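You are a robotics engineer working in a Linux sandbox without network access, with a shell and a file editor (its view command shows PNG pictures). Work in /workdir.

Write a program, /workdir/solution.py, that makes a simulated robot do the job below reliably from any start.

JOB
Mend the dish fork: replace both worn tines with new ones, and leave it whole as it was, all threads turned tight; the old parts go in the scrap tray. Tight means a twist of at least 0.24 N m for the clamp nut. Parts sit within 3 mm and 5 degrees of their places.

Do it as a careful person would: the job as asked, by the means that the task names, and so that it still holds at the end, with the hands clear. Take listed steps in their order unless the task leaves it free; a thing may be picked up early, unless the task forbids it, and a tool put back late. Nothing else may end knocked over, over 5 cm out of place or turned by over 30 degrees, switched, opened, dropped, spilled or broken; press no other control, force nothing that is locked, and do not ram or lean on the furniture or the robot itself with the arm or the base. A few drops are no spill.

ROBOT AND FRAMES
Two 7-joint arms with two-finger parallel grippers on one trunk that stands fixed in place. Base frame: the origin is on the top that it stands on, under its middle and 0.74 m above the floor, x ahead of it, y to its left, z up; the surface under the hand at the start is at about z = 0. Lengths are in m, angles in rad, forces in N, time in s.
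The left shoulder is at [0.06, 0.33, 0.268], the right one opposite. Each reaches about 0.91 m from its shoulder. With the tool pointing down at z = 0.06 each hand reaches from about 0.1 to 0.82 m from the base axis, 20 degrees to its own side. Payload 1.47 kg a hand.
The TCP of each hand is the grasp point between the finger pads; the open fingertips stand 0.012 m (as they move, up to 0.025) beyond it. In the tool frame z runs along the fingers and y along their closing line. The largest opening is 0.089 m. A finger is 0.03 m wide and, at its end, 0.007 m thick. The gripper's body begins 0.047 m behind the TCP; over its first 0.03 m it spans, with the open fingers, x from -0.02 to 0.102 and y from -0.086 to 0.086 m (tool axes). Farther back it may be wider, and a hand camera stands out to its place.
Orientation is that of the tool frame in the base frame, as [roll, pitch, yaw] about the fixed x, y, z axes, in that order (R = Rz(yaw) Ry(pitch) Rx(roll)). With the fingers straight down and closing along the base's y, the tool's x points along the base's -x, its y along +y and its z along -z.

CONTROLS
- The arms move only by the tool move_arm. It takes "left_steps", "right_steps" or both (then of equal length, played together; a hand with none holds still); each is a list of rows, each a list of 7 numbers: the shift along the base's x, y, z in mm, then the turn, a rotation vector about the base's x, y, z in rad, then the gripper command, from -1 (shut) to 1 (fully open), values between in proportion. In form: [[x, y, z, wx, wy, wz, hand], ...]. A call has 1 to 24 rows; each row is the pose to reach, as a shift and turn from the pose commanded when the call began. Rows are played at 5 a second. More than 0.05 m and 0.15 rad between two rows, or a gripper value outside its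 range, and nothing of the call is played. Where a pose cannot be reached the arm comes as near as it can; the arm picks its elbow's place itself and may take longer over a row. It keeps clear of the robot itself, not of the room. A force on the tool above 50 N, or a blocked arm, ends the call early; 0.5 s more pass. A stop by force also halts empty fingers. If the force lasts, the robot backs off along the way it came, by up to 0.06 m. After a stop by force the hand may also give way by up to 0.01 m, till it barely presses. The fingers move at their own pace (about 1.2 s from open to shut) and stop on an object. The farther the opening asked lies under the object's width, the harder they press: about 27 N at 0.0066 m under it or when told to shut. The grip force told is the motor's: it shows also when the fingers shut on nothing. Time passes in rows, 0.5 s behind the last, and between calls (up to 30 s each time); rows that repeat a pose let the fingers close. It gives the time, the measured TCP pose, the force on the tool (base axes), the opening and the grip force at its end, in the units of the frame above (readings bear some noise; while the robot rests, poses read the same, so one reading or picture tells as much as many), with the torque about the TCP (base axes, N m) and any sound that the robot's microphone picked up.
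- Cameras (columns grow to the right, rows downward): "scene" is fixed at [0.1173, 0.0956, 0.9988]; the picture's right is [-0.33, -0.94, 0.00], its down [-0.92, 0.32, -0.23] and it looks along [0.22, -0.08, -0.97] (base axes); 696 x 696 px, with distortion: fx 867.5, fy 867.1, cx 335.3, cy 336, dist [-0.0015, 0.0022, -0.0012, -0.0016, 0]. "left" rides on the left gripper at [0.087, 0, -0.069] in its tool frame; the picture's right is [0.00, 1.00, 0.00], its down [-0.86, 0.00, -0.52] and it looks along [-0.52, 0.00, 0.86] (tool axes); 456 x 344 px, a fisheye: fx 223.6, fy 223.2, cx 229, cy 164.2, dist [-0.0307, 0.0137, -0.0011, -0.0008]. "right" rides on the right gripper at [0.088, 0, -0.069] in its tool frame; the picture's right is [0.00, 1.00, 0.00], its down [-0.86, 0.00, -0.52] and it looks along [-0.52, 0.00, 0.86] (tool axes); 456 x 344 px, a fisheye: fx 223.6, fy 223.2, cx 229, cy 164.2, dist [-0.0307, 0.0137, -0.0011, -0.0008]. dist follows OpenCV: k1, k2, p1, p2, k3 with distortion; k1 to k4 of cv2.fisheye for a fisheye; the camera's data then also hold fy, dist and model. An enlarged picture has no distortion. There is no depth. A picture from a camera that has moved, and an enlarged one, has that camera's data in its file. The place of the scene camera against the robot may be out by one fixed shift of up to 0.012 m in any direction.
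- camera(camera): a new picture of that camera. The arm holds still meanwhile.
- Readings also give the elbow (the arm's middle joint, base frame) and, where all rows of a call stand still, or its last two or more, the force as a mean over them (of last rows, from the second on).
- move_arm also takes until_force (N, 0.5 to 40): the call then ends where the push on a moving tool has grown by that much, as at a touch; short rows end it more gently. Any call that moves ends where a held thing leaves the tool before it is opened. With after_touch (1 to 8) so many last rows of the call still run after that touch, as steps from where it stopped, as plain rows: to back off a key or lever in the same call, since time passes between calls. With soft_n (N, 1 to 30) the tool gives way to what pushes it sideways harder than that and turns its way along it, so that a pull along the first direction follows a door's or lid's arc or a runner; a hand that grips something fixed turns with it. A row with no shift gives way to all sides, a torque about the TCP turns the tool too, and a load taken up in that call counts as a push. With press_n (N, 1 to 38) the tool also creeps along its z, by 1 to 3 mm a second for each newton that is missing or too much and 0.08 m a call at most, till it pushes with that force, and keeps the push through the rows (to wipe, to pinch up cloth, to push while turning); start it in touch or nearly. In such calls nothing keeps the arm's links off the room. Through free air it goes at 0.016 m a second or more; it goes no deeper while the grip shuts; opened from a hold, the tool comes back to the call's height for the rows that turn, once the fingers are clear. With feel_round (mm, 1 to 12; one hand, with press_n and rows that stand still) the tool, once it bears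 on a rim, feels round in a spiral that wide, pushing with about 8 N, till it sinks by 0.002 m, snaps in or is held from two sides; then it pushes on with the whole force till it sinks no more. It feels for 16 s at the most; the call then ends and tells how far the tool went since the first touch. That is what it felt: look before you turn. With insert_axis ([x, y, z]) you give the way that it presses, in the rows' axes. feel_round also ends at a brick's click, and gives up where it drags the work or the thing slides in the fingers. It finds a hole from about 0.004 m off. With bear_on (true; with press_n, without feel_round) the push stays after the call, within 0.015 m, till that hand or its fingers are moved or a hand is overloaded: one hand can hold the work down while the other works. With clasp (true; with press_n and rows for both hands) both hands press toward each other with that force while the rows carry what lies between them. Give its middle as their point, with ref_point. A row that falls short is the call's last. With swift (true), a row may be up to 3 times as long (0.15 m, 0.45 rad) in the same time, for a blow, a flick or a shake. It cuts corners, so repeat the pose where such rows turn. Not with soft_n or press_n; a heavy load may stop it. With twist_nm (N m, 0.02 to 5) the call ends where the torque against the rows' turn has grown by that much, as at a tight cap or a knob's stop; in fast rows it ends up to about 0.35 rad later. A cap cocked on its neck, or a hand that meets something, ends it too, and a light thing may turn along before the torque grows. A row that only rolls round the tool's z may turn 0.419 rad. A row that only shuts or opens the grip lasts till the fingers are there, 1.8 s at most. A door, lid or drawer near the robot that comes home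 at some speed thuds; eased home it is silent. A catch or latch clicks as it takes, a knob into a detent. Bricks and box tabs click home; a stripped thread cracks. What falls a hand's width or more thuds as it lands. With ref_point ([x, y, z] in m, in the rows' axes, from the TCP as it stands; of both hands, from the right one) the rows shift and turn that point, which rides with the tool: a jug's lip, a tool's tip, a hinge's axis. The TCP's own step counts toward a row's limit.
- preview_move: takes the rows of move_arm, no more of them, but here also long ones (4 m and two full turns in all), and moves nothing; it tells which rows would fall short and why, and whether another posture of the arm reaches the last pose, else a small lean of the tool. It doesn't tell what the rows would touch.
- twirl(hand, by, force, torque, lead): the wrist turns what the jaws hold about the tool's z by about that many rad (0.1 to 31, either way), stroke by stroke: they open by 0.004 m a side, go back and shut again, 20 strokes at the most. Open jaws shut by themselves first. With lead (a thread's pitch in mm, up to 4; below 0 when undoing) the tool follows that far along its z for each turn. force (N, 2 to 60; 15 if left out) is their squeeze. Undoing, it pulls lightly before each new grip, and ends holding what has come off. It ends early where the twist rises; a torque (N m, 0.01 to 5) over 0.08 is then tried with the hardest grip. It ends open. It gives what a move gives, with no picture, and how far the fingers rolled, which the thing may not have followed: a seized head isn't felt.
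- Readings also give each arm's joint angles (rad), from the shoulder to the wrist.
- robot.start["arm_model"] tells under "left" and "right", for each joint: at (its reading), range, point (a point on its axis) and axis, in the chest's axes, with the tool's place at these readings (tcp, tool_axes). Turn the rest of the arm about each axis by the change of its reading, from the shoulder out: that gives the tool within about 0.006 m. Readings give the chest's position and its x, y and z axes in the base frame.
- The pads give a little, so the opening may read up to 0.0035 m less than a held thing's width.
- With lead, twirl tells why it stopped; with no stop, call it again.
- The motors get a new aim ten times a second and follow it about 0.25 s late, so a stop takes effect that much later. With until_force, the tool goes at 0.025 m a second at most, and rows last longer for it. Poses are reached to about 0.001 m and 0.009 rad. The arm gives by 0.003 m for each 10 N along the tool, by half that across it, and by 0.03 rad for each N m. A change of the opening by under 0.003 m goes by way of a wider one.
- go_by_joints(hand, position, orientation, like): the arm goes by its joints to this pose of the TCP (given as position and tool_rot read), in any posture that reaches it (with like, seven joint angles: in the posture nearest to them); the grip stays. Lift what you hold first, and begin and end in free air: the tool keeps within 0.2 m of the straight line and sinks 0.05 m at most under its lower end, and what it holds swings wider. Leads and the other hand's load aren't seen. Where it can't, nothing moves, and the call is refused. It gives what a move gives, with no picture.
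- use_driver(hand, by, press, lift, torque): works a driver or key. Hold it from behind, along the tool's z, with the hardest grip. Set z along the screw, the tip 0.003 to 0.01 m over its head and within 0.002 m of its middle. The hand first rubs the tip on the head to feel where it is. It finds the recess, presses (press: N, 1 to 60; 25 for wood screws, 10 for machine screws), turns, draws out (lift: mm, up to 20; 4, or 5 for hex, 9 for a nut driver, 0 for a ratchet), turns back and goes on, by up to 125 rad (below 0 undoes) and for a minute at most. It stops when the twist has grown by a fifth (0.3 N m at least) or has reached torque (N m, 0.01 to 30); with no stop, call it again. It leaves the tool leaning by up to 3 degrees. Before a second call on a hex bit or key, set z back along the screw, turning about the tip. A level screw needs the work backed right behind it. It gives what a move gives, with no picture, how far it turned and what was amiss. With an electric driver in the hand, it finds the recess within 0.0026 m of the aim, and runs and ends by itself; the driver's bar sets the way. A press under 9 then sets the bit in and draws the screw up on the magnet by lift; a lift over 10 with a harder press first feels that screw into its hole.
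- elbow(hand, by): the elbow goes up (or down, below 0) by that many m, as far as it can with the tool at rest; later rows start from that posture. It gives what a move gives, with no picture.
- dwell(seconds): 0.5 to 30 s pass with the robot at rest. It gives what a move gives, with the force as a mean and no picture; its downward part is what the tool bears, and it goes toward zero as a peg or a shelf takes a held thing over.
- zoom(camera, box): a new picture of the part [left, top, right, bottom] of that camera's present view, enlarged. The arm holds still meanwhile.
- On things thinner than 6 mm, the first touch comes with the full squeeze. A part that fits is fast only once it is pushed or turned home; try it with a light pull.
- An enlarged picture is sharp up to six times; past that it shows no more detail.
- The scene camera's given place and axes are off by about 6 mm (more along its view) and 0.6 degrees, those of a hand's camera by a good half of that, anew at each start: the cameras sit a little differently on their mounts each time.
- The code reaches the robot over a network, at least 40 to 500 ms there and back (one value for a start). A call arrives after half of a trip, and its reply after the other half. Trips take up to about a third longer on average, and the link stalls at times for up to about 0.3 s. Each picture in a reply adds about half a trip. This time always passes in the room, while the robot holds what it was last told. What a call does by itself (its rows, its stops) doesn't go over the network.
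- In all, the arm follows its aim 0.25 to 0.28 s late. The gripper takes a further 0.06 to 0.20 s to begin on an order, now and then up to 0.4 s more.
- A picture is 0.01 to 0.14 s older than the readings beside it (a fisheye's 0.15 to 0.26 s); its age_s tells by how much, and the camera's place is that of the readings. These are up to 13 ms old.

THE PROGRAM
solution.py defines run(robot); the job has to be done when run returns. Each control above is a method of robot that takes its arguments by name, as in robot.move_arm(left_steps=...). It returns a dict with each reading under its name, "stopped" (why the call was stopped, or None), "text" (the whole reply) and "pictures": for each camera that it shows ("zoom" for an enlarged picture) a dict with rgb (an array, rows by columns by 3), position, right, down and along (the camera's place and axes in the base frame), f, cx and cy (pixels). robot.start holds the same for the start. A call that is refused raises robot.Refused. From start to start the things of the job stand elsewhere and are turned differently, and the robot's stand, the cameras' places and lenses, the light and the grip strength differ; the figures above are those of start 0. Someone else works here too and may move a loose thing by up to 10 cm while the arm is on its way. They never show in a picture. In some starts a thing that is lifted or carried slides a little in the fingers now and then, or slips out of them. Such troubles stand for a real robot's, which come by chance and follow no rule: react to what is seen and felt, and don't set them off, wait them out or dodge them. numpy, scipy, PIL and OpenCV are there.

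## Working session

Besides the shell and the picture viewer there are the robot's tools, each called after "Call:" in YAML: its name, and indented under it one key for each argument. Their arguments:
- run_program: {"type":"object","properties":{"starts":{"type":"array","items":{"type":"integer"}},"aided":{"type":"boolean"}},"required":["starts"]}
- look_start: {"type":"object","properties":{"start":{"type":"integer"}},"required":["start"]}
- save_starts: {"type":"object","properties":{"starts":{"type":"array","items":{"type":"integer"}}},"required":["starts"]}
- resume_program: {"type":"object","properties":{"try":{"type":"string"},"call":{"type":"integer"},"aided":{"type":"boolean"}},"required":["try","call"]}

Start 0 reads:
t: 0.0
left_position: [0.4152, 0.2052, 0.316]
left_tool_rot: [3.141, 0.0, -3.14]
left_contact_force: [-0.4, 0.6, 0.0]
left_torque: [0.01, 0.02, 0.02]
left_opening: 0.0888
left_grasp_force: 0.0
left_joint angles: [1.471, -0.613, -0.855, 2.114, -0.452, 1.471, -2.377]
left_elbow: [0.0854, 0.4738, 0.5274]
right_position: [0.3681, -0.1334, 0.3756]
right_tool_rot: [3.141, 0.0, -3.141]
right_contact_force: [0.6, 0.7, -1.3]
right_torque: [-0.03, -0.04, 0.01]
right_opening: 0.0887
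right_grasp_force: 0.2
right_joint angles: [1.019, -0.396, -0.347, 1.981, -0.133, 1.536, -2.442]
right_elbow: [0.0416, -0.3978, 0.557]
chest position: [-0.0, -0.0001, 0.2678]
chest axes: [[1.0, 0.0004, 0.0], [-0.0004, 1.0, 0.0], [0.0, 0.0, 1.0]]
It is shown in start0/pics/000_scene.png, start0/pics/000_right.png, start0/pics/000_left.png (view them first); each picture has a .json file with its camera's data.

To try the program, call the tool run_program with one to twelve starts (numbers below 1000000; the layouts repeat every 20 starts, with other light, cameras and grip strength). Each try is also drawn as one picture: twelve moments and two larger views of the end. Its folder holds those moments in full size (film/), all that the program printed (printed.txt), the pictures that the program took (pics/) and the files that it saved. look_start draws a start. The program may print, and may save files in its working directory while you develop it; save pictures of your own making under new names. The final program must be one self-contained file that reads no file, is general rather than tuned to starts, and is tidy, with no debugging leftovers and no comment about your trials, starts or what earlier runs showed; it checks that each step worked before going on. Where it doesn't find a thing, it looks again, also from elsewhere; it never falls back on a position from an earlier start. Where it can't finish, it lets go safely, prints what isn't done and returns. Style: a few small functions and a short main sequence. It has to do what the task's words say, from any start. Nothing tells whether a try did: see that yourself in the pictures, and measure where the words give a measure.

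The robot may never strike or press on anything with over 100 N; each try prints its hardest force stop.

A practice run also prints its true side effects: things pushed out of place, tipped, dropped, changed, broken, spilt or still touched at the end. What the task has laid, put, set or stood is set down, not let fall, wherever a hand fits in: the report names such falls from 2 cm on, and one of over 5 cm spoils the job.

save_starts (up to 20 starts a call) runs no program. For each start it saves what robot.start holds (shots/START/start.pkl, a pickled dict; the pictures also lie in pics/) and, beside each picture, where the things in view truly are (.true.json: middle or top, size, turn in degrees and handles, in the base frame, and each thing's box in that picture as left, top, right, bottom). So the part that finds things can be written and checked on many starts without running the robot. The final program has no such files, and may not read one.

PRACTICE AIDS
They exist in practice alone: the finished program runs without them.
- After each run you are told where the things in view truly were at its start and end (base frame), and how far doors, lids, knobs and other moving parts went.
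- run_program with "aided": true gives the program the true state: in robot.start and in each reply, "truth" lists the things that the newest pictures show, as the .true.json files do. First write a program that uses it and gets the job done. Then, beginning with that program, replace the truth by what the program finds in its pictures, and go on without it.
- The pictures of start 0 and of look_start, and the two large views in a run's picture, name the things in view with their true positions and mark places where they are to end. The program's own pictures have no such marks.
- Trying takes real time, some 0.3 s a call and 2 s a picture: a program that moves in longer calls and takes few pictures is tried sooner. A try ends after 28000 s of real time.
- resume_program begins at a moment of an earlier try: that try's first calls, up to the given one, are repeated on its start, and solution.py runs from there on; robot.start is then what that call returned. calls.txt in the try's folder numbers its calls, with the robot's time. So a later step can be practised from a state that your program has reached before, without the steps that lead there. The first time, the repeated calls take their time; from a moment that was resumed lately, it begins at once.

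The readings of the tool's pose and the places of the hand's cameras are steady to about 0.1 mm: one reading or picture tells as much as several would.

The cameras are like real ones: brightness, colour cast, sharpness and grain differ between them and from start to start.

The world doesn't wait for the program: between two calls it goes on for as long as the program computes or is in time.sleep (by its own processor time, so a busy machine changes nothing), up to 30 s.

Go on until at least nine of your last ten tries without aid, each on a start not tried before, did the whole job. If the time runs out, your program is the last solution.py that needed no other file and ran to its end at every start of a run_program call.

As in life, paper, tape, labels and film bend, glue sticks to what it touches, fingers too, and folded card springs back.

```bash
cd /workdir; ls -laR . | head -50; cat start0/pics/*.json; nproc; free -g
```

```text
.:
total 16
drwxr-xr-x  4 agent agent 4096 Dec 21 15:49 .
drwxr-xr-x 22 root  root  4096 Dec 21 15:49 ..
drwxr-xr-x  2 agent agent 4096 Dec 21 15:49 pics
drwxr-xr-x  3 agent agent 4096 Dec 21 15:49 start0

./pics:
total 8
drwxr-xr-x 2 agent agent 4096 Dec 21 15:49 .
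drwxr-xr-x 4 agent agent 4096 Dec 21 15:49 ..

./start0:
total 12
drwxr-xr-x 3 agent agent 4096 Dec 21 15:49 .
drwxr-xr-x 4 agent agent 4096 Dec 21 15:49 ..
drwxr-xr-x 2 agent agent 4096 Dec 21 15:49 pics

./start0/pics:
total 976
drwxr-xr-x 2 agent agent   4096 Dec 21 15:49 .
drwxr-xr-x 3 agent agent   4096 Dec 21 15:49 ..
-rw-r--r-- 1 agent agent    264 Jan  1  1970 000_left.json
-rw-r--r-- 1 agent agent 198140 Jan  1  1970 000_left.png
-rw-r--r-- 1 agent agent    276 Jan  1  1970 000_right.json
-rw-r--r-- 1 agent agent 196564 Jan  1  1970 000_right.png
-rw-r--r-- 1 agent agent    278 Jan  1  1970 000_scene.json
-rw-r--r-- 1 agent agent 577908 Jan  1  1970 000_scene.png
{"position": [0.3288, 0.205, 0.3851], "right": [0.0001, 1.0, -0.0001], "down": [0.856, -0.0, 0.517], "along": [0.517, -0.0, -0.856], "f": 223.6, "cx": 229.0, "cy": 164.2, "fy": 223.2, "dist": [-0.0307, 0.0137, -0.0011, -0.0008], "model": "fisheye", "age_s": 0.197}{"position": [0.2807, -0.1339, 0.4443], "right": [0.0003, 1.0, -0.0002], "down": [0.8563, -0.0003, 0.5165], "along": [0.5165, -0.0003, -0.8563], "f": 223.6, "cx": 229.0, "cy": 164.2, "fy": 223.2, "dist": [-0.0307, 0.0137, -0.0011, -0.0008], "model": "fisheye", "age_s": 0.188}{"position": [0.1173, 0.0956, 0.9988], "right": [-0.3318, -0.9434, 0.0], "down": [-0.9178, 0.3228, -0.2311], "along": [0.218, -0.0767, -0.9729], "f": 867.5, "cx": 335.3, "cy": 336.0, "fy": 867.1, "dist": [-0.0015, 0.0022, -0.0012, -0.0016, 0], "model": "radial", "age_s": 0.107}2
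               total        used        free      shared  buff/cache   available
Mem:               3           0           3           0           0           3
Swap:              0           0           0
```

View /workdir/start0/pics/000_scene.png

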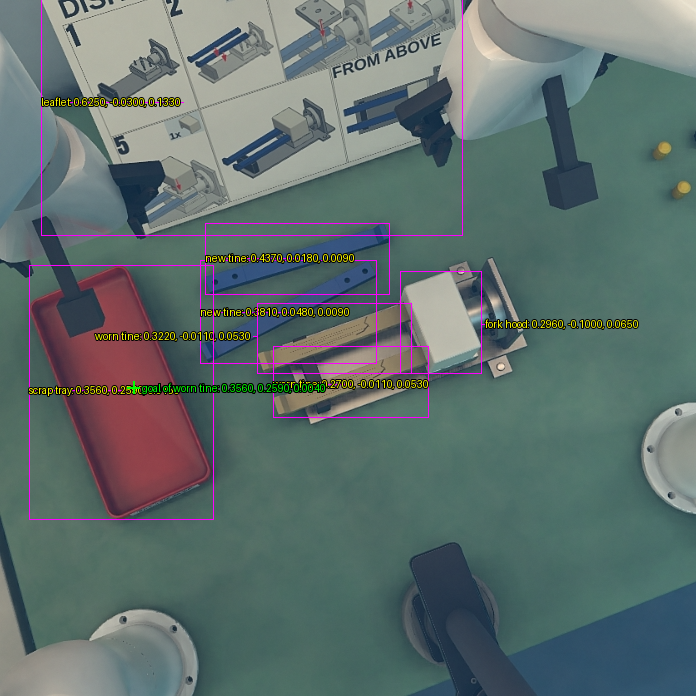

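View /workdir/start0/pics/000_right.png

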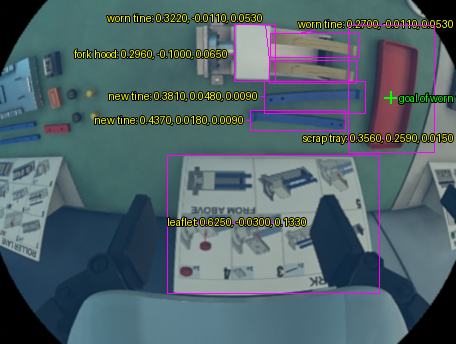

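View /workdir/start0/pics/000_left.png

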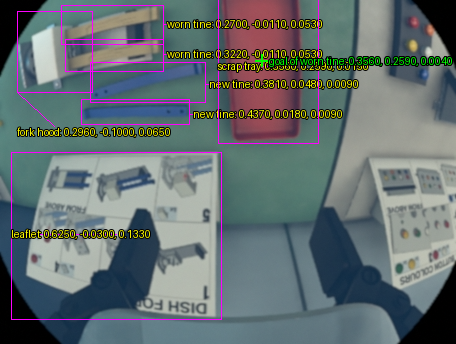

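Call:
save_starts:
  starts: [0,1,2,3,4,5,6,7,8,9,10,11,12,13,14,15,16,17,18,19]

```text
shots/0: start.pkl, pics/000_scene.true.json, pics/000_right.true.json, pics/000_left.true.json
shots/1: start.pkl, pics/000_scene.true.json, pics/000_right.true.json, pics/000_left.true.json
shots/2: start.pkl, pics/000_scene.true.json, pics/000_right.true.json, pics/000_left.true.json
shots/3: start.pkl, pics/000_scene.true.json, pics/000_right.true.json, pics/000_left.true.json
shots/4: start.pkl, pics/000_scene.true.json, pics/000_right.true.json, pics/000_left.true.json
shots/5: start.pkl, pics/000_scene.true.json, pics/000_right.true.json, pics/000_left.true.json
shots/6: start.pkl, pics/000_scene.true.json, pics/000_right.true.json, pics/000_left.true.json
shots/7: start.pkl, pics/000_scene.true.json, pics/000_right.true.json, pics/000_left.true.json
shots/8: start.pkl, pics/000_scene.true.json, pics/000_right.true.json, pics/000_left.true.json
shots/9: start.pkl, pics/000_scene.true.json, pics/000_right.true.json, pics/000_left.true.json
shots/10: start.pkl, pics/000_scene.true.json, pics/000_right.true.json, pics/000_left.true.json
shots/11: start.pkl, pics/000_scene.true.json, pics/000_right.true.json, pics/000_left.true.json
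shots/12: start.pkl, pics/000_scene.true.json, pics/000_right.true.json, pics/000_left.true.json
shots/13: start.pkl, pics/000_scene.true.json, pics/000_right.true.json, pics/000_left.true.json
shots/14: start.pkl, pics/000_scene.true.json, pics/000_right.true.json, pics/000_left.true.json
shots/15: start.pkl, pics/000_scene.true.json, pics/000_right.true.json, pics/000_left.true.json
shots/16: start.pkl, pics/000_scene.true.json, pics/000_right.true.json, pics/000_left.true.json
shots/17: start.pkl, pics/000_scene.true.json, pics/000_right.true.json, pics/000_left.true.json
shots/18: start.pkl, pics/000_scene.true.json, pics/000_right.true.json, pics/000_left.true.json
shots/19: start.pkl, pics/000_scene.true.json, pics/000_right.true.json, pics/000_left.true.json
```

```bash
cd /workdir; ls -R shots/0; cat shots/0/pics/000_scene.true.json; echo; python3 -c "
import pickle
d=pickle.load(open('shots/0/start.pkl','rb'))
for k,v in d.items():
    if k=='pictures':
        for c,p in v.items(): print(c,{a:(b.shape if hasattr(b,'shape') and b.ndim>1 else b) for a,b in p.items()})
    else: print(k,repr(v))
"; python3 -V; python3 -c "import cv2,scipy,numpy;print(cv2.__version__,scipy.__version__,numpy.__version__)"; pip list 2>/dev/null
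```

```text
shots/0:
pics
start.pkl

shots/0/pics:
000_left.json
000_left.png
000_left.true.json
000_right.json
000_right.png
000_right.true.json
000_scene.json
000_scene.png
000_scene.true.json
{"time_s": 0.0, "things": [{"name": "new tine", "centre": [0.381, 0.048, 0.009], "size": [0.222, 0.02, 0.017], "yaw": -82.0, "tilt": 0, "foot_top_z": [0.0, 0.017], "box": [200, 260, 376, 363]}, {"name": "new tine", "centre": [0.437, 0.018, 0.009], "size": [0.222, 0.02, 0.017], "yaw": 87.0, "tilt": 0, "foot_top_z": [0.0, 0.017], "box": [205, 223, 389, 294]}, {"name": "fork hood", "centre": [0.296, -0.1, 0.065], "size": [0.055, 0.091, 0.056], "yaw": -90.0, "tilt": 0, "foot_top_z": [0.037, 0.093], "box": [400, 271, 481, 373]}, {"name": "worn tine", "centre": [0.27, -0.011, 0.053], "size": [0.222, 0.02, 0.017], "yaw": -90.0, "tilt": 0, "foot_top_z": [0.045, 0.062], "box": [273, 346, 428, 417]}, {"name": "worn tine", "centre": [0.322, -0.011, 0.053], "size": [0.222, 0.02, 0.017], "yaw": -90.0, "tilt": 0, "foot_top_z": [0.045, 0.062], "box": [257, 303, 411, 373]}, {"name": "scrap tray", "top": [0.356, 0.259, 0.004], "size": [0.112, 0.262], "yaw": -86.0}, {"name": "scrap tray", "centre": [0.356, 0.259, 0.015], "size": [0.12, 0.27, 0.03], "yaw": -86.0, "tilt": 0, "foot_top_z": [0.0, 0.03], "box": [29, 265, 213, 519]}, {"name": "leaflet", "centre": [0.625, -0.03, 0.133], "size": [0.42, 0.193, 0.265], "yaw": -90.0, "tilt": 0, "foot_top_z": [0.0, 0.265], "box": [41, -27, 462, 235]}]}
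stopped None
text 't: 0.0\nleft_position: [0.4152, 0.2052, 0.316]\nleft_tool_rot: [3.141, 0.0, -3.14]\nleft_contact_force: [-0.4, 0.6, 0.0]\nleft_torque: [0.01, 0.02, 0.02]\nleft_opening: 0.0888\nleft_grasp_force: 0.0\nleft_joint angles: [1.471, -0.613, -0.855, 2.114, -0.452, 1.471, -2.377]\nleft_elbow: [0.0854, 0.4738, 0.5274]\nright_position: [0.3681, -0.1334, 0.3756]\nright_tool_rot: [3.141, 0.0, -3.141]\nright_contact_force: [0.6, 0.7, -1.3]\nright_torque: [-0.03, -0.04, 0.01]\nright_opening: 0.0887\nright_grasp_force: 0.2\nright_joint angles: [1.019, -0.396, -0.347, 1.981, -0.133, 1.536, -2.442]\nright_elbow: [0.0416, -0.3978, 0.557]\nchest position: [-0.0, -0.0001, 0.2678]\nchest axes: [[1.0, 0.0004, 0.0], [-0.0004, 1.0, 0.0], [0.0, 0.0, 1.0]]'
t 0.0
left_position [0.4152, 0.2052, 0.316]
left_tool_rot [3.141, 0.0, -3.14]
left_contact_force [-0.4, 0.6, 0.0]
left_torque [0.01, 0.02, 0.02]
left_opening 0.0888
left_grasp_force 0.0
left_joint angles [1.471, -0.613, -0.855, 2.114, -0.452, 1.471, -2.377]
left_elbow [0.0854, 0.4738, 0.5274]
right_position [0.3681, -0.1334, 0.3756]
right_tool_rot [3.141, 0.0, -3.141]
right_contact_force [0.6, 0.7, -1.3]
right_torque [-0.03, -0.04, 0.01]
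right_opening 0.0887
right_grasp_force 0.2
right_joint angles [1.019, -0.396, -0.347, 1.981, -0.133, 1.536, -2.442]
right_elbow [0.0416, -0.3978, 0.557]
chest position [-0.0, -0.0001, 0.2678]
chest axes [[1.0, 0.0004, 0.0], [-0.0004, 1.0, 0.0], [0.0, 0.0, 1.0]]
scene {'position': array([0.1173, 0.0956, 0.9988]), 'right': array([-0.3318, -0.9434,  0.    ]), 'down': array([-0.9178,  0.3228, -0.2311]), 'along': array([ 0.218 , -0.0767, -0.9729]), 'f': 867.5, 'cx': 335.3, 'cy': 336.0, 'fy': 867.1, 'dist': array([-0.0015,  0.0022, -0.0012, -0.0016,  0.    ]), 'model': 'radial', 'age_s': 0.107, 'rgb': (696, 696, 3)}
right {'position': array([ 0.2807, -0.1339,  0.4443]), 'right': array([ 3.e-04,  1.e+00, -2.e-04]), 'down': array([ 8.563e-01, -3.000e-04,  5.165e-01]), 'along': array([ 5.165e-01, -3.000e-04, -8.563e-01]), 'f': 223.6, 'cx': 229.0, 'cy': 164.2, 'fy': 223.2, 'dist': array([-0.0307,  0.0137, -0.0011, -0.0008]), 'model': 'fisheye', 'age_s': 0.188, 'rgb': (344, 456, 3)}
left {'position': array([0.3288, 0.205 , 0.3851]), 'right': array([ 1.e-04,  1.e+00, -1.e-04]), 'down': array([ 0.856, -0.   ,  0.517]), 'along': array([ 0.517, -0.   , -0.856]), 'f': 223.6, 'cx': 229.0, 'cy': 164.2, 'fy': 223.2, 'dist': array([-0.0307,  0.0137, -0.0011, -0.0008]), 'model': 'fisheye', 'age_s': 0.197, 'rgb': (344, 456, 3)}
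arm_model {'left': {'at': [1.47096, -0.61331, -0.85556, 2.11377, -0.45256, 1.47061, -2.37644], 'range': [[-3.05433, 3.05433], [-2.02458, 2.05949], [-3.05433, 3.05433], [-0.05236, 3.15905], [-3.05433, 3.05433], [-1.65806, 3.10669], [-3.05433, 3.05433]], 'point': [[0.06, 0.33, 0.0], [0.06, 0.33, 0.0], [0.0432, 0.4978, 0.2396], [0.0854, 0.4737, 0.2595], [0.3599, 0.2576, 0.2948], [0.3599, 0.2576, 0.2948], [0.4149, 0.205, 0.1978]], 'axis': [[0.0, 0.0, -1.0], [0.995, 0.0996, 0.0], [0.0573, -0.5727, -0.8178], [0.591, 0.6796, -0.4345], [-0.7185, 0.6884, 0.0994], [0.6919, 0.722, 0.0006], [-0.0008, 0.0, 1.0]], 'slides': [False, False, False, False, False, False, False], 'tcp': [0.415, 0.205, 0.048], 'tool_axes': [[-1.0, -0.001, -0.0008], [-0.001, 1.0, 0.0], [0.0008, 0.0, -1.0]]}, 'right': {'at': [1.01875, -0.39654, -0.34784, 1.98095, -0.13212, 1.53606, -2.44137], 'range': [[-3.05433, 3.05433], [-2.02458, 2.05949], [-3.05433, 3.05433], [-0.05236, 3.15905], [-3.05433, 3.05433], [-1.65806, 3.10669], [-3.05433, 3.05433]], 'point': [[0.06, -0.33, 0.0], [0.06, -0.33, 0.0], [0.0006, -0.4264, 0.2703], [0.0398, -0.397, 0.2894], [0.3101, -0.1824, 0.3543], [0.3101, -0.1824, 0.3543], [0.3682, -0.1334, 0.2573]], 'axis': [[0.0, 0.0, 1.0], [-0.8515, 0.5244, 0.0], [-0.2026, -0.3289, 0.9224], [-0.6355, 0.7608, 0.1317], [0.764, 0.6443, -0.0347], [-0.6447, 0.7645, 0.0], [0.0001, 0.0, -1.0]], 'slides': [False, False, False, False, False, False, False], 'tcp': [0.3682, -0.1334, 0.1075], 'tool_axes': [[-1.0, -0.0004, -0.0001], [-0.0004, 1.0, 0.0], [0.0001, 0.0, -1.0]]}}
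Python 3.13.15
4.12.0 1.16.1 2.3.5
```

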